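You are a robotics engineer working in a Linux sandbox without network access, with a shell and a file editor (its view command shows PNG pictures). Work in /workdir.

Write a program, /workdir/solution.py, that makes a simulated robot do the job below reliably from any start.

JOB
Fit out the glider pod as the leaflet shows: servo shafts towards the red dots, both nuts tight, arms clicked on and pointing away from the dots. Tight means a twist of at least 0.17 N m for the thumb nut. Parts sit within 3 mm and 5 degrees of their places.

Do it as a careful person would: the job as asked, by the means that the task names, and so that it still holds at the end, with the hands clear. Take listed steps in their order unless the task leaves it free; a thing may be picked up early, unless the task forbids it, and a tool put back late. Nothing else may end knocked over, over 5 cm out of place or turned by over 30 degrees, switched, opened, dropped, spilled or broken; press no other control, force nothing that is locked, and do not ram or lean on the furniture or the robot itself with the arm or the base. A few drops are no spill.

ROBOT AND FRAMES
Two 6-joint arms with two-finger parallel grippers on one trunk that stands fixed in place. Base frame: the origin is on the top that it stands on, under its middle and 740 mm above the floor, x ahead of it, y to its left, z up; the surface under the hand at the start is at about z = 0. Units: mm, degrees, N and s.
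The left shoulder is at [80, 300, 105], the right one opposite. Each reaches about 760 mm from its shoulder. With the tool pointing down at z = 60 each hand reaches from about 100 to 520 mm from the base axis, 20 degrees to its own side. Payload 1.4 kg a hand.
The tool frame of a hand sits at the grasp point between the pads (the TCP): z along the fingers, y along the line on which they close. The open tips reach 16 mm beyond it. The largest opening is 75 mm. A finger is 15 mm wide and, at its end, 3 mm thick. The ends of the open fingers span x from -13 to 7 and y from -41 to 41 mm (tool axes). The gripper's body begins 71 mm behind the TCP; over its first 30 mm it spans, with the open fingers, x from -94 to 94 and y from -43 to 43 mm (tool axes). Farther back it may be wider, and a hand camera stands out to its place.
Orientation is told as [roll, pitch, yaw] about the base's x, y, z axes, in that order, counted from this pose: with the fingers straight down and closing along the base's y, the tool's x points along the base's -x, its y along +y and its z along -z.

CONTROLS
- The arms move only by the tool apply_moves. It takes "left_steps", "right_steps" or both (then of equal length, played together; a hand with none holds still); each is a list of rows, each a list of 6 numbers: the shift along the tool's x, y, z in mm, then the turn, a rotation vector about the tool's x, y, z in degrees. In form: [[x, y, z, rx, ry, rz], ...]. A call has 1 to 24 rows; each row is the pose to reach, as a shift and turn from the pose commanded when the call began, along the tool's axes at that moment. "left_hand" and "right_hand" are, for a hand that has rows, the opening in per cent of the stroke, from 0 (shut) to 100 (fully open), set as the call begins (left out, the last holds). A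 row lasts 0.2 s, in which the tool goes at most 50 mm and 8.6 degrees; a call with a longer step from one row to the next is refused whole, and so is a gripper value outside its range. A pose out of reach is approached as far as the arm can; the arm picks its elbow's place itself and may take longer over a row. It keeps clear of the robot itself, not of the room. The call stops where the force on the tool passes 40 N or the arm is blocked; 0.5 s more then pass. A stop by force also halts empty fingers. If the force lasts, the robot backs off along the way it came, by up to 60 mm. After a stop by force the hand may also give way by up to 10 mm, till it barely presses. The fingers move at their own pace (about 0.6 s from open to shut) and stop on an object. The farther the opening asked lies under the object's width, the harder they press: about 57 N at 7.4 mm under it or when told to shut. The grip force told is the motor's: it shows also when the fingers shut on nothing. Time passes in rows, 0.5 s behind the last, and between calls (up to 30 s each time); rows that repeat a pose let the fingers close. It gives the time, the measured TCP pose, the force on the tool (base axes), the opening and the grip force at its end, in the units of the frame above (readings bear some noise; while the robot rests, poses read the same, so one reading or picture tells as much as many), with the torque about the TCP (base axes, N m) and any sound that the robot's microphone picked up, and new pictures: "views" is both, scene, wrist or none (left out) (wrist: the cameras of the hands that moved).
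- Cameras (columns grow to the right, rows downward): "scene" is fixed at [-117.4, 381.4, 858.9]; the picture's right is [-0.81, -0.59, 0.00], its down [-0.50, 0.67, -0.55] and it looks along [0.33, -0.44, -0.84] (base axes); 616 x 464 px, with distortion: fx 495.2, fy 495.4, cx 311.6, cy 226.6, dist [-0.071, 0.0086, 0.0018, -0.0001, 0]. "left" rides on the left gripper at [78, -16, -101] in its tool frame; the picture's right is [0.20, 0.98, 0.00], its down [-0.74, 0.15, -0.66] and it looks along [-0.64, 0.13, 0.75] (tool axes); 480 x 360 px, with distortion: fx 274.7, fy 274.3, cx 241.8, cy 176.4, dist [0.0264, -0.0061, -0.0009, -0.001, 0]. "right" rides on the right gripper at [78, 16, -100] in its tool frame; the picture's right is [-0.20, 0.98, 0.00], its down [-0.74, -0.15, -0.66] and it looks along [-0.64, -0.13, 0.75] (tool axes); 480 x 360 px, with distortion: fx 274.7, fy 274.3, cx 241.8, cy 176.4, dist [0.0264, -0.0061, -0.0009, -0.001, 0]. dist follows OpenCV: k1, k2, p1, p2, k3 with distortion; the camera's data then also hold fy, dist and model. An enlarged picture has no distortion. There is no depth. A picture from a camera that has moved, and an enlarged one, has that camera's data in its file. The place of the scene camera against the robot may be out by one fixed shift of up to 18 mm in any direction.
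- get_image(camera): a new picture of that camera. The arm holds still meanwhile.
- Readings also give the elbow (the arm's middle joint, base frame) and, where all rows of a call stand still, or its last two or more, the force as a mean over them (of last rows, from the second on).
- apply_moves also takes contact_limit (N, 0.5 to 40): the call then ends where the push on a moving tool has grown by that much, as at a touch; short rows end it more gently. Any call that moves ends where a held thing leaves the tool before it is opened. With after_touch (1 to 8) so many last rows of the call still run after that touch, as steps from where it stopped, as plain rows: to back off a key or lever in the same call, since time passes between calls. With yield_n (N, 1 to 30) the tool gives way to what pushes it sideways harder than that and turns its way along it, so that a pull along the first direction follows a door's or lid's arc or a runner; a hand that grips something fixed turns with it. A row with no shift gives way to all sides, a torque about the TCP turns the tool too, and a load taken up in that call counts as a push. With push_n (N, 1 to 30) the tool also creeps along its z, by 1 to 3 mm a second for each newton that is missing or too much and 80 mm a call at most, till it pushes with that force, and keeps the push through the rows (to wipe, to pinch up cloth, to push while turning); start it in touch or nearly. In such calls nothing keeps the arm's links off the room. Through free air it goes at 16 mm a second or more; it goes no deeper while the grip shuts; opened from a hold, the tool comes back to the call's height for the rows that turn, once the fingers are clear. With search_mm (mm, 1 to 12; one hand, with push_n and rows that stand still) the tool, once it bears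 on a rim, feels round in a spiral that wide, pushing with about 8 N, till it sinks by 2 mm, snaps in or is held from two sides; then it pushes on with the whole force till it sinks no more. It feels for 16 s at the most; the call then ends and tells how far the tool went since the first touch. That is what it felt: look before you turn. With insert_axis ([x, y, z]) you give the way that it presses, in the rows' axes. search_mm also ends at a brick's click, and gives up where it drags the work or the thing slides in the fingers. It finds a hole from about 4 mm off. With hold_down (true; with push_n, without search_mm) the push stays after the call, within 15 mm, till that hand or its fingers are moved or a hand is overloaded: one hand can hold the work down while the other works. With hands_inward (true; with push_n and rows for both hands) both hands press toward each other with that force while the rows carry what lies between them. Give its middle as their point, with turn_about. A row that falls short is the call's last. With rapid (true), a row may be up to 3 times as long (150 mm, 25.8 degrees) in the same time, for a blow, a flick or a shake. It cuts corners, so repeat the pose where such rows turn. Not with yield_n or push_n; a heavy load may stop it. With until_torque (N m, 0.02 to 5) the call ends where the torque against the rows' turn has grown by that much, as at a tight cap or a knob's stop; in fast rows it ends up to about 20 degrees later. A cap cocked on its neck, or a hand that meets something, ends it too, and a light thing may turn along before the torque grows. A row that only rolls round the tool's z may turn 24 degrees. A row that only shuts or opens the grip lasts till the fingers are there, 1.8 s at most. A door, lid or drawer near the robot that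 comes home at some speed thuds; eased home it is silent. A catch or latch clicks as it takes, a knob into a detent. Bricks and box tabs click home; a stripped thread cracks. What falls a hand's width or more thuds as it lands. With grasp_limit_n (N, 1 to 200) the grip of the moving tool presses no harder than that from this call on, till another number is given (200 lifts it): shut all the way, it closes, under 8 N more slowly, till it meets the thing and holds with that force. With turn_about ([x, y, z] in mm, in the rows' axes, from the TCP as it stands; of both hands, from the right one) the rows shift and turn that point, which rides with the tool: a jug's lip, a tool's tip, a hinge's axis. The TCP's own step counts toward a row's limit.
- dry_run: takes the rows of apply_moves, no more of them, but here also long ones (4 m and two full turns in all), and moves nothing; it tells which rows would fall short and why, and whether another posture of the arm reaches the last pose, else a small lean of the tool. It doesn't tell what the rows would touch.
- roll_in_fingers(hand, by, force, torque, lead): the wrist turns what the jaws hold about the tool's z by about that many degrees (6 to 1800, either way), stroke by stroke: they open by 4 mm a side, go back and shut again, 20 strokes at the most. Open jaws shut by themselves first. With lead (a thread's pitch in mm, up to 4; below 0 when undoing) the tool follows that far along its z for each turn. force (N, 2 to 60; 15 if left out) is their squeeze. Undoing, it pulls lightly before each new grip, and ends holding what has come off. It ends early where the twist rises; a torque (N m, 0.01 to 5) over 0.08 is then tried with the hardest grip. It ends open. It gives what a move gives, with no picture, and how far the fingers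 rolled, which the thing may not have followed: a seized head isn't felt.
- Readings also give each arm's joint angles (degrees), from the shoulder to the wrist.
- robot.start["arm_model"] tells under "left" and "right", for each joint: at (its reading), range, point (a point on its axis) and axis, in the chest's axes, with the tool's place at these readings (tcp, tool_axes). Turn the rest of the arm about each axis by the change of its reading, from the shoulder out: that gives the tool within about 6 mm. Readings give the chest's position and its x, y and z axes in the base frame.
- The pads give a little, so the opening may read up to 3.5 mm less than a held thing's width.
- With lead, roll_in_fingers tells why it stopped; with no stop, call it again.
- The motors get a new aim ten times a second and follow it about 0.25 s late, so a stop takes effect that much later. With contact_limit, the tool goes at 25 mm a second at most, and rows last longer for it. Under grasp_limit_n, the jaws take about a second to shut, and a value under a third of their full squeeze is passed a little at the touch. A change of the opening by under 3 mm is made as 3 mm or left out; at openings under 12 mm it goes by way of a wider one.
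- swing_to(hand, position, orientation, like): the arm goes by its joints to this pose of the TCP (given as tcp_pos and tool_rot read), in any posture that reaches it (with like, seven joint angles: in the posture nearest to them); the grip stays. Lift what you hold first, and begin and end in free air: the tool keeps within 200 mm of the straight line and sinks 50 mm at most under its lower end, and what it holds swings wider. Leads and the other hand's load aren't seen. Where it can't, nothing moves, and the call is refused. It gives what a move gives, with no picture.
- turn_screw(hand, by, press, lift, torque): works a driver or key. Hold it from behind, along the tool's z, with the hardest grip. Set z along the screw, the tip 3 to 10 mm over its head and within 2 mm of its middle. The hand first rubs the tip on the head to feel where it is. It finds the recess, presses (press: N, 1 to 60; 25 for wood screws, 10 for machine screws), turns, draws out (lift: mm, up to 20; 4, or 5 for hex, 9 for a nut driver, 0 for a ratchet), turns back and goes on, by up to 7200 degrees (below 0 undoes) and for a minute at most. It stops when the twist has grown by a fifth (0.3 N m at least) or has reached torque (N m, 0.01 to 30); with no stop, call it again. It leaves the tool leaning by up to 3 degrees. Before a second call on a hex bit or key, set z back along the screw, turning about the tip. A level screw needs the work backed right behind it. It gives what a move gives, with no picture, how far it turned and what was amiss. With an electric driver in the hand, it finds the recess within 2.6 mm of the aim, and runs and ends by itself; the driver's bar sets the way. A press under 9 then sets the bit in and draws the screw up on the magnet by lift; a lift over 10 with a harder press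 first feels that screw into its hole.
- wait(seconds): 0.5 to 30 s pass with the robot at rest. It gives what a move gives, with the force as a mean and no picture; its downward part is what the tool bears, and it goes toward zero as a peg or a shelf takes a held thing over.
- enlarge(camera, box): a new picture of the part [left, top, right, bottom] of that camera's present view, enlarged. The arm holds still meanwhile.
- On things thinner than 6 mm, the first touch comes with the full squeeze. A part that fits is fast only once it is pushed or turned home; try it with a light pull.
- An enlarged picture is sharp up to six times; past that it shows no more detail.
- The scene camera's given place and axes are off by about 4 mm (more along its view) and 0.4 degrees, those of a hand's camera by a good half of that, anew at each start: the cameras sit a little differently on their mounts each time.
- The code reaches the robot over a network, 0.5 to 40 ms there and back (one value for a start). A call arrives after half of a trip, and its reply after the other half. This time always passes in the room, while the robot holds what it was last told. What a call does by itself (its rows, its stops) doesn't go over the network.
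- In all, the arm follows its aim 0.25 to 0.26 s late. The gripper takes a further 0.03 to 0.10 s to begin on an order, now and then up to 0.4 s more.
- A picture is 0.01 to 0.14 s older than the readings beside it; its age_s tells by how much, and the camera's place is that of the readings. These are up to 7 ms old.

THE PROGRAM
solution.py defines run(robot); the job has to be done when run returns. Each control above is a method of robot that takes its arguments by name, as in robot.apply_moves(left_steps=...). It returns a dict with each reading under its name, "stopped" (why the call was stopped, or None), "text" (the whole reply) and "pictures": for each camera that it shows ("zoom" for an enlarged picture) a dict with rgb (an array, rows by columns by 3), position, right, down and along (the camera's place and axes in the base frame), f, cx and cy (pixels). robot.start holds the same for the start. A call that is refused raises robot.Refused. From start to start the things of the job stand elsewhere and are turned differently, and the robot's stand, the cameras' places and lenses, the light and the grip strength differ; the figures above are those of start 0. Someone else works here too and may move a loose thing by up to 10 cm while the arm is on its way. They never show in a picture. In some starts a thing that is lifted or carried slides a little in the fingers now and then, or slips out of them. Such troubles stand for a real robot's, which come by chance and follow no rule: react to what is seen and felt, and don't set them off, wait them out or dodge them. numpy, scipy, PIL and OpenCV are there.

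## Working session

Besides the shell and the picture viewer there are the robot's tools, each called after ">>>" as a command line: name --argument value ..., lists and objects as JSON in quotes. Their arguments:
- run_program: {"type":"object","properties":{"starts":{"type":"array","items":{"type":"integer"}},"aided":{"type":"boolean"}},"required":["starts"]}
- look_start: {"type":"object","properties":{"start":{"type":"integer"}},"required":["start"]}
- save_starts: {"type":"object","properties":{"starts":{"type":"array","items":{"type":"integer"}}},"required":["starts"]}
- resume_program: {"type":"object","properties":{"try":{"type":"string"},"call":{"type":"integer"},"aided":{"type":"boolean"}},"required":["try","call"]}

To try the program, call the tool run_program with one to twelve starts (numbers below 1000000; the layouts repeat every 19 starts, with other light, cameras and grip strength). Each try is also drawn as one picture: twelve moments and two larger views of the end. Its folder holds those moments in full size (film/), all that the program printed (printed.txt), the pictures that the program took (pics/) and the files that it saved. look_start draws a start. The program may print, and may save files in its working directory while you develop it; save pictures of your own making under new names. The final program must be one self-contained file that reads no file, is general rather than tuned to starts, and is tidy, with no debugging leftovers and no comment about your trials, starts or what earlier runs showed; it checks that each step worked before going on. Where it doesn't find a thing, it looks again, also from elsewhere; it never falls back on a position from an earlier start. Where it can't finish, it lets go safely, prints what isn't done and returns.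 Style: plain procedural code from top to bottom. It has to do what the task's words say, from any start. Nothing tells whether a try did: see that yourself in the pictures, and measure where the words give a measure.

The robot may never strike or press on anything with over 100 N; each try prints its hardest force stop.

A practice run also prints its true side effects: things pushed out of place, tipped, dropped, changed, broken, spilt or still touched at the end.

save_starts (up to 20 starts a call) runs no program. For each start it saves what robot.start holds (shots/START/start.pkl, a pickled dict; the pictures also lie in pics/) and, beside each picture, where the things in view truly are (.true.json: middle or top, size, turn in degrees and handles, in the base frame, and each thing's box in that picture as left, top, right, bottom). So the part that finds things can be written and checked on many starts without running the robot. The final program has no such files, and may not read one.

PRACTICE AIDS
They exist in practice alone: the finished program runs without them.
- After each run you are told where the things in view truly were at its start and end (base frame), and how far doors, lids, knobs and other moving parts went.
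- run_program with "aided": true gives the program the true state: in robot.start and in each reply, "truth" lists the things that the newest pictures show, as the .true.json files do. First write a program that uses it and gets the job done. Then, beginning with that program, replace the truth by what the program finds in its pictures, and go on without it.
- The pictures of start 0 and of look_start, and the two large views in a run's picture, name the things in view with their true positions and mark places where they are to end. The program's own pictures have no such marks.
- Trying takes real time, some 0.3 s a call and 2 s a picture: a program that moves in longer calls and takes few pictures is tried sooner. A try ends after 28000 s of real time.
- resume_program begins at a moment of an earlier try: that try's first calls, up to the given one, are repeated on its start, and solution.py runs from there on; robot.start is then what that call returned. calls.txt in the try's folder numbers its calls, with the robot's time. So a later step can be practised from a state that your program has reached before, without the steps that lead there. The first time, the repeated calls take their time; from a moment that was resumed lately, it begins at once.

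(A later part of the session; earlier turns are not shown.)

>>> run_program --starts '[100,101,102,103,104,105,106,107,108,109,110,111]'

```text
start 100: the program ran to its end; ended at 1216 s after 1011 calls; force stops 0; side effects: none; picture: runs/020_start100/film.png
truly, at the start (base frame, mm): standard servo middle [408.0, 261.0, 23.0], turned 137.0 degrees; standard servo middle [337.0, 189.0, 23.0], turned -28.0 degrees; standard servo middle [264.0, 288.0, 23.0], turned 23.0 degrees; clamp frame middle [314.0, -85.0, 18.0], turned -90.0 degrees; receiver battery middle [300.0, 97.0, 15.0], turned -119.0 degrees; servo arm middle [182.0, -243.0, 21.0], turned -90.0 degrees; servo arm middle [234.0, -243.0, 21.0], turned -90.0 degrees; servo arm middle [286.0, -243.0, 21.0], turned -90.0 degrees; thumb nut middle [275.0, -360.0, 7.0], turned 73.0 degrees; thumb nut middle [411.0, -44.0, 7.0], turned -101.0 degrees; top spar middle [294.0, 343.0, 15.0], turned 0.0 degrees; top spar middle [294.0, 374.0, 15.0], turned 0.0 degrees; trailing edge strip middle [294.0, 405.0, 18.0], turned 0.0 degrees; leading edge strip middle [294.0, 436.0, 20.0], turned 0.0 degrees; slotted spar middle [294.0, 467.0, 19.0], turned 0.0 degrees; slotted spar middle [294.0, 498.0, 19.0], turned 0.0 degrees
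truly, at the end (base frame, mm): standard servo middle [185.0, 45.0, 53.0], turned -90.0 degrees; standard servo middle [185.0, -45.0, 53.0], turned -90.0 degrees; standard servo middle [185.0, 0.0, 53.0], turned -90.0 degrees; clamp frame middle [185.0, 1.0, 60.0], turned -90.0 degrees; receiver battery middle [300.0, 97.0, 15.0], turned -119.0 degrees; servo arm middle [182.0, -243.0, 21.0], turned -90.0 degrees; servo arm middle [234.0, -243.0, 21.0], turned -90.0 degrees; servo arm middle [286.0, -243.0, 21.0], turned -90.0 degrees; thumb nut middle [185.0, -90.0, 69.0], turned -122.0 degrees; thumb nut middle [416.0, -45.0, 7.0], turned -111.0 degrees; trailing edge strip middle [294.0, 405.0, 18.0], turned 0.0 degrees; top spar middle [294.0, 374.0, 15.0], turned 0.0 degrees; top spar middle [294.0, 343.0, 15.0], turned 0.0 degrees; leading edge strip middle [294.0, 436.0, 20.0], turned 0.0 degrees; slotted spar middle [294.0, 467.0, 19.0], turned 0.0 degrees; slotted spar middle [294.0, 498.0, 19.0], turned 0.0 degrees
Not done: the nut doesn't go into its place

start 101: the program crashed; ended at 915 s after 706 calls; force stops 0; side effects: none; picture: runs/020_start101/film.png
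truly, at the start (base frame, mm): standard servo middle [451.0, 36.0, 23.0], turned -123.0 degrees; standard servo middle [308.0, 164.0, 23.0], turned 163.0 degrees; standard servo middle [507.0, 335.0, 23.0], turned 77.0 degrees; clamp frame middle [364.0, -35.0, 18.0], turned -90.0 degrees; receiver battery middle [417.0, 265.0, 15.0], turned 14.0 degrees; servo arm middle [232.0, -193.0, 21.0], turned -90.0 degrees; servo arm middle [284.0, -193.0, 21.0], turned -90.0 degrees; servo arm middle [336.0, -193.0, 21.0], turned -90.0 degrees; thumb nut middle [356.0, 103.0, 7.0], turned -13.0 degrees; thumb nut middle [52.0, -100.0, 7.0], turned 97.0 degrees; top spar middle [344.0, 393.0, 15.0], turned 0.0 degrees; top spar middle [344.0, 424.0, 15.0], turned 0.0 degrees; trailing edge strip middle [344.0, 455.0, 18.0], turned 0.0 degrees; leading edge strip middle [344.0, 486.0, 20.0], turned 0.0 degrees; slotted spar middle [344.0, 517.0, 19.0], turned 0.0 degrees; slotted spar middle [344.0, 548.0, 19.0], turned 0.0 degrees
truly, at the end (base frame, mm): standard servo middle [235.0, 5.0, 53.0], turned -90.0 degrees; standard servo middle [235.0, 50.0, 53.0], turned -90.0 degrees; standard servo middle [235.0, 95.0, 53.0], turned -90.0 degrees; clamp frame middle [235.0, 49.0, 60.0], turned -90.0 degrees; receiver battery middle [417.0, 265.0, 15.0], turned 14.0 degrees; servo arm middle [232.0, -193.0, 21.0], turned -90.0 degrees; servo arm middle [284.0, -193.0, 21.0], turned -90.0 degrees; servo arm middle [336.0, -193.0, 21.0], turned -90.0 degrees; thumb nut middle [235.0, -40.0, 69.0], turned 44.0 degrees; thumb nut middle [76.0, -6.0, 7.0], turned 101.0 degrees
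Traceback (most recent call last):
  File "solution.py", line 1320, in run
    try: _run(robot)
         ~~~~^^^^^^^
  File "solution.py", line 1237, in run
    fit_part(job, kind, goal)
    ~~~~~~~~^^^^^^^^^^^^^^^^^
  File "solution.py", line 1317, in fit_part
    if not any(t.state=='fitted' and t.kind==kind and apart(t.pose,goal)<15 for t in job.things): _fit_part(job,kind,goal)
                                                                                                  ~~~~~~~~~^^^^^^^^^^^^^^^
  File "solution.py", line 1290, in g
    r=f(*a,**k);after(r,*a,**k);return r
  File "solution.py", line 1216, in fit_part
    if pick(job, way):
       ~~~~^^^^^^^^^^
  File "solution.py", line 1290, in g
    r=f(*a,**k);after(r,*a,**k);return r
  File "solution.py", line 1001, in pick
    if over is None or not follow(job, hand, between(hand, hand.joints, over)) or not find_again(job, hand, thing):
                                                                                      ~~~~~~~~~~^^^^^^^^^^^^^^^^^^
  File "solution.py", line 965, in find_again
    job.things.remove(thing)
    ~~~~~~~~~~~~~~~~~^^^^^^^
ValueError: The truth value of an array with more than one element is ambiguous. Use a.any() or a.all()

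start 102: the program ran to its end; ended at 1474 s after 1159 calls; force stops 0; side effects: none; picture: runs/020_start102/film.png
truly, at the start (base frame, mm): standard servo middle [303.0, 262.0, 23.0], turned -162.0 degrees; standard servo middle [482.0, 133.0, 23.0], turned -111.0 degrees; standard servo middle [389.0, 95.0, 23.0], turned -35.0 degrees; clamp frame middle [414.0, -85.0, 18.0], turned -90.0 degrees; receiver battery middle [496.0, -5.0, 15.0], turned -110.0 degrees; servo arm middle [282.0, -243.0, 21.0], turned -90.0 degrees; servo arm middle [334.0, -243.0, 21.0], turned -90.0 degrees; servo arm middle [386.0, -243.0, 21.0], turned -90.0 degrees; thumb nut middle [496.0, -155.0, 7.0], turned -139.0 degrees; thumb nut middle [357.0, -166.0, 7.0], turned -6.0 degrees; top spar middle [394.0, 343.0, 15.0], turned 0.0 degrees; top spar middle [394.0, 374.0, 15.0], turned 0.0 degrees; trailing edge strip middle [394.0, 405.0, 18.0], turned 0.0 degrees; leading edge strip middle [394.0, 436.0, 20.0], turned 0.0 degrees; slotted spar middle [394.0, 467.0, 19.0], turned 0.0 degrees; slotted spar middle [394.0, 498.0, 19.0], turned 0.0 degrees
truly, at the end (base frame, mm): standard servo middle [285.0, 45.0, 53.0], turned -90.0 degrees; standard servo middle [285.0, -45.0, 53.0], turned -90.0 degrees; standard servo middle [285.0, 0.0, 53.0], turned -90.0 degrees; clamp frame middle [285.0, 0.0, 60.0], turned -90.0 degrees; receiver battery middle [496.0, -5.0, 15.0], turned -110.0 degrees; servo arm middle [282.0, -243.0, 21.0], turned -90.0 degrees; servo arm middle [334.0, -243.0, 21.0], turned -90.0 degrees; servo arm middle [386.0, -243.0, 21.0], turned -90.0 degrees; thumb nut middle [285.0, -90.0, 69.0], turned 150.0 degrees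; thumb nut middle [359.0, -173.0, 7.0], turned -7.0 degrees; top spar middle [394.0, 374.0, 15.0], turned 0.0 degrees; trailing edge strip middle [394.0, 405.0, 18.0], turned 0.0 degrees; top spar middle [394.0, 343.0, 15.0], turned 0.0 degrees; leading edge strip middle [394.0, 436.0, 20.0], turned 0.0 degrees; slotted spar middle [394.0, 467.0, 19.0], turned 0.0 degrees; slotted spar middle [394.0, 498.0, 19.0], turned 0.0 degrees
Not done: the nut doesn't go into its place

start 103: the program crashed; ended at 846 s after 633 calls; force stops 0; side effects: none; picture: runs/020_start103/film.png
truly, at the start (base frame, mm): standard servo middle [490.0, -164.0, 23.0], turned -151.0 degrees; standard servo middle [367.0, 82.0, 23.0], turned 112.0 degrees; standard servo middle [461.0, 178.0, 23.0], turned -161.0 degrees; clamp frame middle [414.0, -185.0, 18.0], turned -90.0 degrees; receiver battery middle [482.0, -291.0, 15.0], turned -88.0 degrees; servo arm middle [282.0, -343.0, 21.0], turned -90.0 degrees; servo arm middle [334.0, -343.0, 21.0], turned -90.0 degrees; servo arm middle [386.0, -343.0, 21.0], turned -90.0 degrees; thumb nut middle [104.0, -134.0, 7.0], turned 0.0 degrees; thumb nut middle [205.0, -477.0, 7.0], turned 158.0 degrees; trailing edge strip middle [394.0, 305.0, 18.0], turned 0.0 degrees; top spar middle [394.0, 274.0, 15.0], turned 0.0 degrees; leading edge strip middle [394.0, 336.0, 20.0], turned 0.0 degrees; top spar middle [394.0, 243.0, 15.0], turned 0.0 degrees; slotted spar middle [394.0, 367.0, 19.0], turned 0.0 degrees; slotted spar middle [394.0, 398.0, 19.0], turned 0.0 degrees
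truly, at the end (base frame, mm): standard servo middle [285.0, -145.0, 53.0], turned -90.0 degrees; standard servo middle [285.0, -100.0, 53.0], turned -90.0 degrees; standard servo middle [285.0, -55.0, 53.0], turned -90.0 degrees; clamp frame middle [285.0, -99.0, 60.0], turned -90.0 degrees; receiver battery middle [482.0, -291.0, 15.0], turned -88.0 degrees; servo arm middle [282.0, -343.0, 21.0], turned -90.0 degrees; servo arm middle [334.0, -343.0, 21.0], turned -90.0 degrees; servo arm middle [386.0, -343.0, 21.0], turned -90.0 degrees; thumb nut middle [285.0, -190.0, 69.0], turned -94.0 degrees; thumb nut middle [205.0, -478.0, 7.0], turned 157.0 degrees; slotted spar middle [394.0, 367.0, 19.0], turned 0.0 degrees; leading edge strip middle [394.0, 336.0, 20.0], turned 0.0 degrees; slotted spar middle [394.0, 398.0, 19.0], turned 0.0 degrees; trailing edge strip middle [394.0, 305.0, 18.0], turned 0.0 degrees; top spar middle [394.0, 274.0, 15.0], turned 0.0 degrees; top spar middle [394.0, 243.0, 15.0], turned 0.0 degrees
Traceback (most recent call last):
  File "solution.py", line 1320, in run
    try: _run(robot)
         ~~~~^^^^^^^
  File "solution.py", line 1237, in run
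    fit_part(job, kind, goal)
    ~~~~~~~~^^^^^^^^^^^^^^^^^
  File "solution.py", line 1317, in fit_part
    if not any(t.state=='fitted' and t.kind==kind and apart(t.pose,goal)<15 for t in job.things): _fit_part(job,kind,goal)
                                                                                                  ~~~~~~~~~^^^^^^^^^^^^^^^
  File "solution.py", line 1290, in g
    r=f(*a,**k);after(r,*a,**k);return r
  File "solution.py", line 1216, in fit_part
    if pick(job, way):
       ~~~~^^^^^^^^^^
  File "solution.py", line 1290, in g
    r=f(*a,**k);after(r,*a,**k);return r
  File "solution.py", line 997, in pick
    if not travel(job, hand, lifted(hand, thing.pose @ grip.pose), grip.opening) or not find_again(job, hand, thing):
                                                                                        ~~~~~~~~~~^^^^^^^^^^^^^^^^^^
  File "solution.py", line 965, in find_again
    job.things.remove(thing)
    ~~~~~~~~~~~~~~~~~^^^^^^^
ValueError: The truth value of an array with more than one element is ambiguous. Use a.any() or a.all()

start 104: the program ran to its end; ended at 681 s after 624 calls; force stops 0; side effects: none; picture: runs/020_start104/film.png
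truly, at the start (base frame, mm): standard servo middle [529.0, 341.0, 23.0], turned -118.0 degrees; standard servo middle [430.0, 380.0, 23.0], turned 89.0 degrees; standard servo middle [406.0, 174.0, 23.0], turned -73.0 degrees; clamp frame middle [414.0, 15.0, 18.0], turned -90.0 degrees; receiver battery middle [493.0, 171.0, 15.0], turned 129.0 degrees; servo arm middle [282.0, -143.0, 21.0], turned -90.0 degrees; servo arm middle [334.0, -143.0, 21.0], turned -90.0 degrees; servo arm middle [386.0, -143.0, 21.0], turned -90.0 degrees; thumb nut middle [352.0, -281.0, 7.0], turned 131.0 degrees; thumb nut middle [488.0, -92.0, 7.0], turned 81.0 degrees; top spar middle [394.0, 443.0, 15.0], turned 0.0 degrees; top spar middle [394.0, 474.0, 15.0], turned 0.0 degrees; trailing edge strip middle [394.0, 505.0, 18.0], turned 0.0 degrees; leading edge strip middle [394.0, 536.0, 20.0], turned 0.0 degrees; slotted spar middle [394.0, 567.0, 19.0], turned 0.0 degrees; slotted spar middle [394.0, 598.0, 19.0], turned 0.0 degrees
truly, at the end (base frame, mm): standard servo middle [285.0, 100.0, 53.0], turned -90.0 degrees; standard servo middle [285.0, 145.0, 53.0], turned -90.0 degrees; standard servo middle [285.0, 55.0, 53.0], turned -90.0 degrees; clamp frame middle [286.0, 101.0, 61.0], turned -90.0 degrees; receiver battery middle [493.0, 171.0, 15.0], turned 129.0 degrees; servo arm middle [282.0, -143.0, 21.0], turned -90.0 degrees; servo arm middle [334.0, -143.0, 21.0], turned -90.0 degrees; servo arm middle [386.0, -143.0, 21.0], turned -90.0 degrees; thumb nut middle [352.0, -281.0, 7.0], turned 131.0 degrees; thumb nut middle [491.0, -87.0, 7.0], turned 81.0 degrees; top spar middle [394.0, 443.0, 15.0], turned 0.0 degrees; top spar middle [394.0, 474.0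, 15.0], turned 0.0 degrees; trailing edge strip middle [394.0, 505.0, 18.0], turned 0.0 degrees; leading edge strip middle [394.0, 536.0, 20.0], turned 0.0 degrees; slotted spar middle [394.0, 567.0, 19.0], turned 0.0 degrees; slotted spar middle [394.0, 598.0, 19.0], turned 0.0 degrees
Not done: the nut doesn't go into its place

start 105: the program ran to its end; ended at 592 s after 583 calls; force stops 0; side effects: none; picture: runs/020_start105/film.png
truly, at the start (base frame, mm): standard servo middle [350.0, 331.0, 23.0], turned -117.0 degrees; standard servo middle [397.0, 216.0, 23.0], turned 125.0 degrees; standard servo middle [546.0, 315.0, 23.0], turned -169.0 degrees; clamp frame middle [414.0, -35.0, 18.0], turned -90.0 degrees; receiver battery middle [267.0, 314.0, 15.0], turned -20.0 degrees; servo arm middle [282.0, -193.0, 21.0], turned -90.0 degrees; servo arm middle [334.0, -193.0, 21.0], turned -90.0 degrees; servo arm middle [386.0, -193.0, 21.0], turned -90.0 degrees; thumb nut middle [271.0, -335.0, 7.0], turned 26.0 degrees; thumb nut middle [475.0, -190.0, 7.0], turned -93.0 degrees; top spar middle [394.0, 393.0, 15.0], turned 0.0 degrees; top spar middle [394.0, 424.0, 15.0], turned 0.0 degrees; trailing edge strip middle [394.0, 455.0, 18.0], turned 0.0 degrees; leading edge strip middle [394.0, 486.0, 20.0], turned 0.0 degrees; slotted spar middle [394.0, 517.0, 19.0], turned 0.0 degrees; slotted spar middle [394.0, 548.0, 19.0], turned 0.0 degrees
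truly, at the end (base frame, mm): standard servo middle [285.0, 5.0, 53.0], turned -90.0 degrees; standard servo middle [285.0, 95.0, 53.0], turned -90.0 degrees; standard servo middle [285.0, 50.0, 53.0], turned -90.0 degrees; clamp frame middle [285.0, 49.0, 61.0], turned -90.0 degrees; receiver battery middle [267.0, 314.0, 15.0], turned -20.0 degrees; servo arm middle [282.0, -193.0, 21.0], turned -90.0 degrees; thumb nut middle [272.0, -333.0, 7.0], turned 23.0 degrees; top spar middle [394.0, 393.0, 15.0], turned 0.0 degrees; top spar middle [394.0, 424.0, 15.0], turned 0.0 degrees; trailing edge strip middle [394.0, 455.0, 18.0], turned 0.0 degrees; leading edge strip middle [394.0, 486.0, 20.0], turned 0.0 degrees; slotted spar middle [394.0, 517.0, 19.0], turned 0.0 degrees; slotted spar middle [394.0, 548.0, 19.0], turned 0.0 degrees; wing joiner rod middle [467.0, 675.0, 24.0], turned -90.0 degrees; locating rod middle [501.0, 675.0, 23.0], turned -90.0 degrees
Not done: the nut doesn't go into its place

start 106: the program crashed; ended at 760 s after 583 calls; force stops 0; side effects: none; picture: runs/020_start106/film.png
truly, at the start (base frame, mm): standard servo middle [355.0, 378.0, 23.0], turned -128.0 degrees; standard servo middle [438.0, 341.0, 23.0], turned -5.0 degrees; standard servo middle [472.0, 127.0, 23.0], turned 4.0 degrees; clamp frame middle [414.0, 15.0, 18.0], turned -90.0 degrees; receiver battery middle [391.0, 184.0, 15.0], turned -105.0 degrees; servo arm middle [282.0, -143.0, 21.0], turned -90.0 degrees; servo arm middle [334.0, -143.0, 21.0], turned -90.0 degrees; servo arm middle [386.0, -143.0, 21.0], turned -90.0 degrees; thumb nut middle [335.0, -179.0, 15.0], turned -165.0 degrees; thumb nut middle [353.0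, -8.0, 7.0], turned -139.0 degrees; top spar middle [394.0, 443.0, 15.0], turned 0.0 degrees; top spar middle [394.0, 474.0, 15.0], turned 0.0 degrees; trailing edge strip middle [394.0, 505.0, 18.0], turned 0.0 degrees; leading edge strip middle [394.0, 536.0, 20.0], turned 0.0 degrees; slotted spar middle [394.0, 567.0, 19.0], turned 0.0 degrees; glider leaflet middle [654.0, 115.0, 133.0], turned -90.0 degrees
truly, at the end (base frame, mm): standard servo middle [285.0, 100.0, 53.0], turned -90.0 degrees; standard servo middle [285.0, 145.0, 53.0], turned -90.0 degrees; standard servo middle [285.0, 55.0, 53.0], turned -90.0 degrees; clamp frame middle [285.0, 100.0, 60.0], turned -90.0 degrees; receiver battery middle [391.0, 184.0, 15.0], turned -105.0 degrees; servo arm middle [334.0, -143.0, 21.0], turned -90.0 degrees; servo arm middle [386.0, -143.0, 21.0], turned -90.0 degrees; thumb nut middle [285.0, 10.0, 69.0], turned -51.0 degrees; thumb nut middle [352.0, -8.0, 7.0], turned -162.0 degrees; glider leaflet middle [654.0, 115.0, 133.0], turned -90.0 degrees
Traceback (most recent call last):
  File "solution.py", line 1320, in run
    try: _run(robot)
         ~~~~^^^^^^^
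  File "solution.py", line 1237, in run
    fit_part(job, kind, goal)
    ~~~~~~~~^^^^^^^^^^^^^^^^^
  File "solution.py", line 1317, in fit_part
    if not any(t.state=='fitted' and t.kind==kind and apart(t.pose,goal)<15 for t in job.things): _fit_part(job,kind,goal)
                                                                                                  ~~~~~~~~~^^^^^^^^^^^^^^^
  File "solution.py", line 1290, in g
    r=f(*a,**k);after(r,*a,**k);return r
  File "solution.py", line 1222, in fit_part
    empty_hand(job, way)
    ~~~~~~~~~~^^^^^^^^^^
  File "solution.py", line 1205, in empty_hand
    put_down(job, way, way.origin)
    ~~~~~~~~^^^^^^^^^^^^^^^^^^^^^^
  File "solution.py", line 1038, in put_down
    find_again(job, hand, thing)
    ~~~~~~~~~~^^^^^^^^^^^^^^^^^^
  File "solution.py", line 965, in find_again
    job.things.remove(thing)
    ~~~~~~~~~~~~~~~~~^^^^^^^
ValueError: The truth value of an array with more than one element is ambiguous. Use a.any() or a.all()

start 107: the program ran to its end; ended at 769 s after 704 calls; force stops 1, the hardest at 41 N; side effects: none; picture: runs/020_start107/film.png
truly, at the start (base frame, mm): standard servo middle [440.0, 201.0, 23.0], turned -95.0 degrees; standard servo middle [474.0, 320.0, 23.0], turned -139.0 degrees; standard servo middle [101.0, 48.0, 23.0], turned -68.0 degrees; clamp frame middle [414.0, 15.0, 18.0], turned -90.0 degrees; receiver battery middle [492.0, -66.0, 15.0], turned 27.0 degrees; servo arm middle [282.0, -143.0, 21.0], turned -90.0 degrees; servo arm middle [334.0, -143.0, 21.0], turned -90.0 degrees; servo arm middle [386.0, -143.0, 21.0], turned -90.0 degrees; thumb nut middle [149.0, -111.0, 7.0], turned -177.0 degrees; thumb nut middle [498.0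, -146.0, 7.0], turned -54.0 degrees; top spar middle [394.0, 443.0, 15.0], turned 0.0 degrees; top spar middle [394.0, 474.0, 15.0], turned 0.0 degrees; trailing edge strip middle [394.0, 505.0, 18.0], turned 0.0 degrees; leading edge strip middle [394.0, 536.0, 20.0], turned 0.0 degrees; slotted spar middle [394.0, 567.0, 19.0], turned 0.0 degrees; slotted spar middle [394.0, 598.0, 19.0], turned 0.0 degrees
truly, at the end (base frame, mm): standard servo middle [285.0, 55.0, 53.0], turned -90.0 degrees; standard servo middle [285.0, 100.0, 53.0], turned -90.0 degrees; standard servo middle [285.0, 145.0, 53.0], turned -90.0 degrees; clamp frame middle [286.0, 99.0, 61.0], turned -90.0 degrees; receiver battery middle [492.0, -66.0, 15.0], turned 27.0 degrees; servo arm middle [282.0, -143.0, 21.0], turned -90.0 degrees; servo arm middle [334.0, -143.0, 21.0], turned -90.0 degrees; servo arm middle [386.0, -143.0, 21.0], turned -90.0 degrees; thumb nut middle [149.0, -111.0, 7.0], turned -177.0 degrees; thumb nut middle [500.0, -139.0, 7.0], turned -40.0 degrees; top spar middle [394.0, 443.0, 15.0], turned 0.0 degrees; top spar middle [394.0, 474.0, 15.0], turned 0.0 degrees; trailing edge strip middle [394.0, 505.0, 18.0], turned 0.0 degrees; leading edge strip middle [394.0, 536.0, 20.0], turned 0.0 degrees; slotted spar middle [394.0, 567.0, 19.0], turned 0.0 degrees; slotted spar middle [394.0, 598.0, 19.0], turned 0.0 degrees
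Not done: the nut doesn't go into its place

start 108: the program crashed; ended at 526 s after 489 calls; force stops 0; side effects: pod servo is still touched; pod frame is still touched; picture: runs/020_start108/film.png
truly, at the start (base frame, mm): standard servo middle [323.0, 294.0, 23.0], turned 1.0 degrees; standard servo middle [480.0, 20.0, 23.0], turned -157.0 degrees; standard servo middle [389.0, 197.0, 23.0], turned -15.0 degrees; clamp frame middle [414.0, -35.0, 18.0], turned -90.0 degrees; receiver battery middle [452.0, 181.0, 15.0], turned 108.0 degrees; servo arm middle [282.0, -193.0, 21.0], turned -90.0 degrees; servo arm middle [334.0, -193.0, 21.0], turned -90.0 degrees; servo arm middle [386.0, -193.0, 21.0], turned -90.0 degrees; thumb nut middle [411.0, -247.0, 15.0], turned 14.0 degrees; thumb nut middle [336.0, -123.0, 7.0], turned 151.0 degrees; top spar middle [394.0, 393.0, 15.0], turned 0.0 degrees; top spar middle [394.0, 424.0, 15.0], turned 0.0 degrees; trailing edge strip middle [394.0, 455.0, 18.0], turned 0.0 degrees; leading edge strip middle [394.0, 486.0, 20.0], turned 0.0 degrees; slotted spar middle [394.0, 517.0, 19.0], turned 0.0 degrees; slotted spar middle [394.0, 548.0, 19.0], turned 0.0 degrees
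truly, at the end (base frame, mm): standard servo middle [346.0, -122.0, 87.0], turned 149.0 degrees; standard servo middle [285.0, 95.0, 53.0], turned -90.0 degrees; standard servo middle [285.0, 5.0, 53.0], turned -90.0 degrees; clamp frame middle [346.0, -121.0, 95.0], turned 149.0 degrees; receiver battery middle [452.0, 181.0, 15.0], turned 108.0 degrees; servo arm middle [282.0, -193.0, 21.0], turned -90.0 degrees; servo arm middle [334.0, -193.0, 21.0], turned -90.0 degrees; servo arm middle [386.0, -193.0, 21.0], turned -90.0 degrees; thumb nut middle [411.0, -247.0, 15.0], turned 14.0 degrees; thumb nut middle [336.0, -123.0, 7.0], turned 151.0 degrees; top spar middle [394.0, 393.0, 15.0], turned 0.0 degrees; top spar middle [394.0, 424.0, 15.0], turned 0.0 degrees; trailing edge strip middle [394.0, 455.0, 18.0], turned 0.0 degrees; leading edge strip middle [394.0, 486.0, 20.0], turned 0.0 degrees; slotted spar middle [394.0, 517.0, 19.0], turned 0.0 degrees; slotted spar middle [394.0, 548.0, 19.0], turned 0.0 degrees
Traceback (most recent call last):
  File "solution.py", line 1320, in run
    try: _run(robot)
         ~~~~^^^^^^^
  File "solution.py", line 1237, in run
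    fit_part(job, kind, goal)
    ~~~~~~~~^^^^^^^^^^^^^^^^^
  File "solution.py", line 1317, in fit_part
    if not any(t.state=='fitted' and t.kind==kind and apart(t.pose,goal)<15 for t in job.things): _fit_part(job,kind,goal)
                                                                                                  ~~~~~~~~~^^^^^^^^^^^^^^^
  File "solution.py", line 1290, in g
    r=f(*a,**k);after(r,*a,**k);return r
  File "solution.py", line 1216, in fit_part
    if pick(job, way):
       ~~~~^^^^^^^^^^
  File "solution.py", line 1290, in g
    r=f(*a,**k);after(r,*a,**k);return r
  File "solution.py", line 997, in pick
    if not travel(job, hand, lifted(hand, thing.pose @ grip.pose), grip.opening) or not find_again(job, hand, thing):
                                                                                        ~~~~~~~~~~^^^^^^^^^^^^^^^^^^
  File "solution.py", line 965, in find_again
    job.things.remove(thing)
    ~~~~~~~~~~~~~~~~~^^^^^^^
ValueError: The truth value of an array with more than one element is ambiguous. Use a.any() or a.all()

start 109: the program ran to its end; ended at 740 s after 553 calls; force stops 0; side effects: pod frame is still touched; picture: runs/020_start109/film.png
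truly, at the start (base frame, mm): standard servo middle [294.0, 269.0, 23.0], turned -69.0 degrees; standard servo middle [349.0, -248.0, 23.0], turned 105.0 degrees; clamp frame middle [314.0, -85.0, 18.0], turned -90.0 degrees; receiver battery middle [405.0, 218.0, 15.0], turned 173.0 degrees; servo arm middle [182.0, -243.0, 21.0], turned -90.0 degrees; servo arm middle [234.0, -243.0, 21.0], turned -90.0 degrees; servo arm middle [286.0, -243.0, 21.0], turned -90.0 degrees; thumb nut middle [227.0, -306.0, 15.0], turned 144.0 degrees; top spar middle [294.0, 343.0, 15.0], turned 0.0 degrees; top spar middle [294.0, 374.0, 15.0], turned 0.0 degrees; trailing edge strip middle [294.0, 405.0, 18.0], turned 0.0 degrees; leading edge strip middle [294.0, 436.0, 20.0], turned 0.0 degrees; slotted spar middle [294.0, 467.0, 19.0], turned 0.0 degrees; slotted spar middle [294.0, 498.0, 19.0], turned 0.0 degrees; glider leaflet middle [538.0, -63.0, 133.0], turned -90.0 degrees; locating rod middle [401.0, 625.0, 23.0], turned -90.0 degrees
truly, at the end (base frame, mm): standard servo middle [185.0, -45.0, 53.0], turned -90.0 degrees; standard servo middle [185.0, 0.0, 53.0], turned -90.0 degrees; standard servo middle [185.0, 45.0, 53.0], turned -90.0 degrees; clamp frame middle [218.0, -382.0, 125.0], turned 154.0 degrees; receiver battery middle [405.0, 218.0, 15.0], turned 173.0 degrees; servo arm middle [182.0, -243.0, 21.0], turned -90.0 degrees; servo arm middle [234.0, -243.0, 21.0], turned -90.0 degrees; servo arm middle [286.0, -243.0, 21.0], turned -90.0 degrees; thumb nut middle [227.0, -306.0, 15.0], turned 144.0 degrees; top spar middle [294.0, 374.0, 15.0], turned 0.0 degrees; trailing edge strip middle [294.0, 405.0, 18.0], turned 0.0 degrees; top spar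 middle [294.0, 343.0, 15.0], turned 0.0 degrees; leading edge strip middle [294.0, 436.0, 20.0], turned 0.0 degrees; slotted spar middle [294.0, 467.0, 19.0], turned 0.0 degrees; slotted spar middle [294.0, 498.0, 19.0], turned 0.0 degrees; wing joiner rod middle [367.0, 625.0, 24.0], turned -90.0 degrees
Not done: the nut doesn't go into its place

start 110: the program ran to its end; ended at 640 s after 475 calls; force stops 0; side effects: pod frame is still touched; picture: runs/020_start110/film.png
truly, at the start (base frame, mm): standard servo middle [254.0, -94.0, 23.0], turned 7.0 degrees; standard servo middle [390.0, 26.0, 23.0], turned -77.0 degrees; standard servo middle [397.0, -142.0, 23.0], turned 43.0 degrees; clamp frame middle [314.0, -135.0, 18.0], turned -90.0 degrees; receiver battery middle [310.0, 74.0, 15.0], turned -171.0 degrees; servo arm middle [182.0, -293.0, 21.0], turned -90.0 degrees; servo arm middle [234.0, -293.0, 21.0], turned -90.0 degrees; servo arm middle [286.0, -293.0, 21.0], turned -90.0 degrees; thumb nut middle [365.0, -339.0, 7.0], turned -3.0 degrees; thumb nut middle [377.0, -219.0, 7.0], turned 94.0 degrees; top spar middle [294.0, 293.0, 15.0], turned 0.0 degrees; top spar middle [294.0, 324.0, 15.0], turned 0.0 degrees; trailing edge strip middle [294.0, 355.0, 18.0], turned 0.0 degrees; leading edge strip middle [294.0, 386.0, 20.0], turned 0.0 degrees; slotted spar middle [294.0, 417.0, 19.0], turned 0.0 degrees; slotted spar middle [294.0, 448.0, 19.0], turned 0.0 degrees
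truly, at the end (base frame, mm): standard servo middle [185.0, -5.0, 53.0], turned -90.0 degrees; standard servo middle [185.0, -50.0, 53.0], turned -90.0 degrees; standard servo middle [185.0, -95.0, 53.0], turned -90.0 degrees; clamp frame middle [250.0, -390.0, 132.0], turned 159.0 degrees; receiver battery middle [310.0, 74.0, 15.0], turned -171.0 degrees; servo arm middle [182.0, -293.0, 21.0], turned -90.0 degrees; servo arm middle [234.0, -293.0, 21.0], turned -90.0 degrees; servo arm middle [286.0, -293.0, 21.0], turned -90.0 degrees; thumb nut middle [365.0, -339.0, 7.0], turned -3.0 degrees; thumb nut middle [377.0, -219.0, 7.0], turned 94.0 degrees; leading edge strip middle [294.0, 386.0, 20.0], turned 0.0 degrees; trailing edge strip middle [294.0, 355.0, 18.0], turned 0.0 degrees; slotted spar middle [294.0, 417.0, 19.0], turned 0.0 degrees; top spar middle [294.0, 324.0, 15.0], turned 0.0 degrees; slotted spar middle [294.0, 448.0, 19.0], turned 0.0 degrees; top spar middle [294.0, 293.0, 15.0], turned 0.0 degrees
Not done: the nut doesn't go into its place

start 111: the program crashed; ended at 613 s after 485 calls; force stops 1, the hardest at 40 N; side effects: pod frame is still touched; picture: runs/020_start111/film.png
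truly, at the start (base frame, mm): standard servo middle [508.0, 136.0, 23.0], turned -23.0 degrees; standard servo middle [380.0, 176.0, 23.0], turned -162.0 degrees; clamp frame middle [414.0, -135.0, 18.0], turned -90.0 degrees; receiver battery middle [483.0, 239.0, 15.0], turned 20.0 degrees; servo arm middle [282.0, -293.0, 21.0], turned -90.0 degrees; servo arm middle [334.0, -293.0, 21.0], turned -90.0 degrees; servo arm middle [386.0, -293.0, 21.0], turned -90.0 degrees; thumb nut middle [207.0, -399.0, 7.0], turned 122.0 degrees; thumb nut middle [467.0, -303.0, 7.0], turned 161.0 degrees; top spar middle [394.0, 293.0, 15.0], turned 0.0 degrees; top spar middle [394.0, 324.0, 15.0], turned 0.0 degrees; trailing edge strip middle [394.0, 355.0, 18.0], turned 0.0 degrees; leading edge strip middle [394.0, 386.0, 20.0], turned 0.0 degrees; slotted spar middle [394.0, 417.0, 19.0], turned 0.0 degrees; slotted spar middle [394.0, 448.0, 19.0], turned 0.0 degrees; glider leaflet middle [627.0, -156.0, 133.0], turned -85.0 degrees
truly, at the end (base frame, mm): standard servo middle [285.0, -95.0, 53.0], turned -90.0 degrees; standard servo middle [285.0, -5.0, 53.0], turned -90.0 degrees; standard servo middle [285.0, -50.0, 53.0], turned -90.0 degrees; clamp frame middle [471.0, -308.0, 100.0], turned 10.0 degrees; receiver battery middle [483.0, 239.0, 15.0], turned 20.0 degrees; servo arm middle [282.0, -293.0, 21.0], turned -90.0 degrees; servo arm middle [334.0, -293.0, 21.0], turned -90.0 degrees; servo arm middle [386.0, -293.0, 21.0], turned -90.0 degrees; thumb nut middle [207.0, -399.0, 7.0], turned 122.0 degrees; thumb nut middle [467.0, -303.0, 7.0], turned 161.0 degrees; trailing edge strip middle [394.0, 355.0, 18.0], turned 0.0 degrees; leading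 edge strip middle [394.0, 386.0, 20.0], turned 0.0 degrees; top spar middle [394.0, 324.0, 15.0], turned 0.0 degrees; glider leaflet middle [627.0, -156.0, 133.0], turned -85.0 degrees; slotted spar middle [394.0, 417.0, 19.0], turned 0.0 degrees; top spar middle [394.0, 293.0, 15.0], turned 0.0 degrees
Traceback (most recent call last):
  File "solution.py", line 1320, in run
    try: _run(robot)
         ~~~~^^^^^^^
  File "solution.py", line 1237, in run
    fit_part(job, kind, goal)
    ~~~~~~~~^^^^^^^^^^^^^^^^^
  File "solution.py", line 1317, in fit_part
    if not any(t.state=='fitted' and t.kind==kind and apart(t.pose,goal)<15 for t in job.things): _fit_part(job,kind,goal)
                                                                                                  ~~~~~~~~~^^^^^^^^^^^^^^^
  File "solution.py", line 1290, in g
    r=f(*a,**k);after(r,*a,**k);return r
  File "solution.py", line 1216, in fit_part
    if pick(job, way):
       ~~~~^^^^^^^^^^
  File "solution.py", line 1290, in g
    r=f(*a,**k);after(r,*a,**k);return r
  File "solution.py", line 997, in pick
    if not travel(job, hand, lifted(hand, thing.pose @ grip.pose), grip.opening) or not find_again(job, hand, thing):
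                                                                                        ~~~~~~~~~~^^^^^^^^^^^^^^^^^^
  File "solution.py", line 965, in find_again
    job.things.remove(thing)
    ~~~~~~~~~~~~~~~~~^^^^^^^
ValueError: The truth value of an array with more than one element is ambiguous. Use a.any() or a.all()
```

```bash
cd /workdir; ls runs | tail -12
```

```text
020_start100
020_start101
020_start102
020_start103
020_start104
020_start105
020_start106
020_start107
020_start108
020_start109
020_start110
020_start111
```

```bash
cd /workdir && wc -l src/* && ls runs | tail -30
```

```text
  175 src/a_base.py
  127 src/b_edges.py
  198 src/c_vision.py
  147 src/d_motion.py
  203 src/e_find.py
  188 src/f_handle.py
  144 src/g_fit.py
   60 src/h_main.py
   44 src/x_dev.py
   35 src/x_exp.py
    1 src/x_res.py
 1322 total
006_start9
007_start1
008_start1
009_start0
009_start11
009_start4
009_start9
010_start1
011_start1
012_start1
012_start9
013_start1
014_start1
015_start1
016_start1
017_start1
018_start1
019_start1
020_start100
020_start101
020_start102
020_start103
020_start104
020_start105
020_start106
020_start107
020_start108
020_start109
020_start110
020_start111
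```

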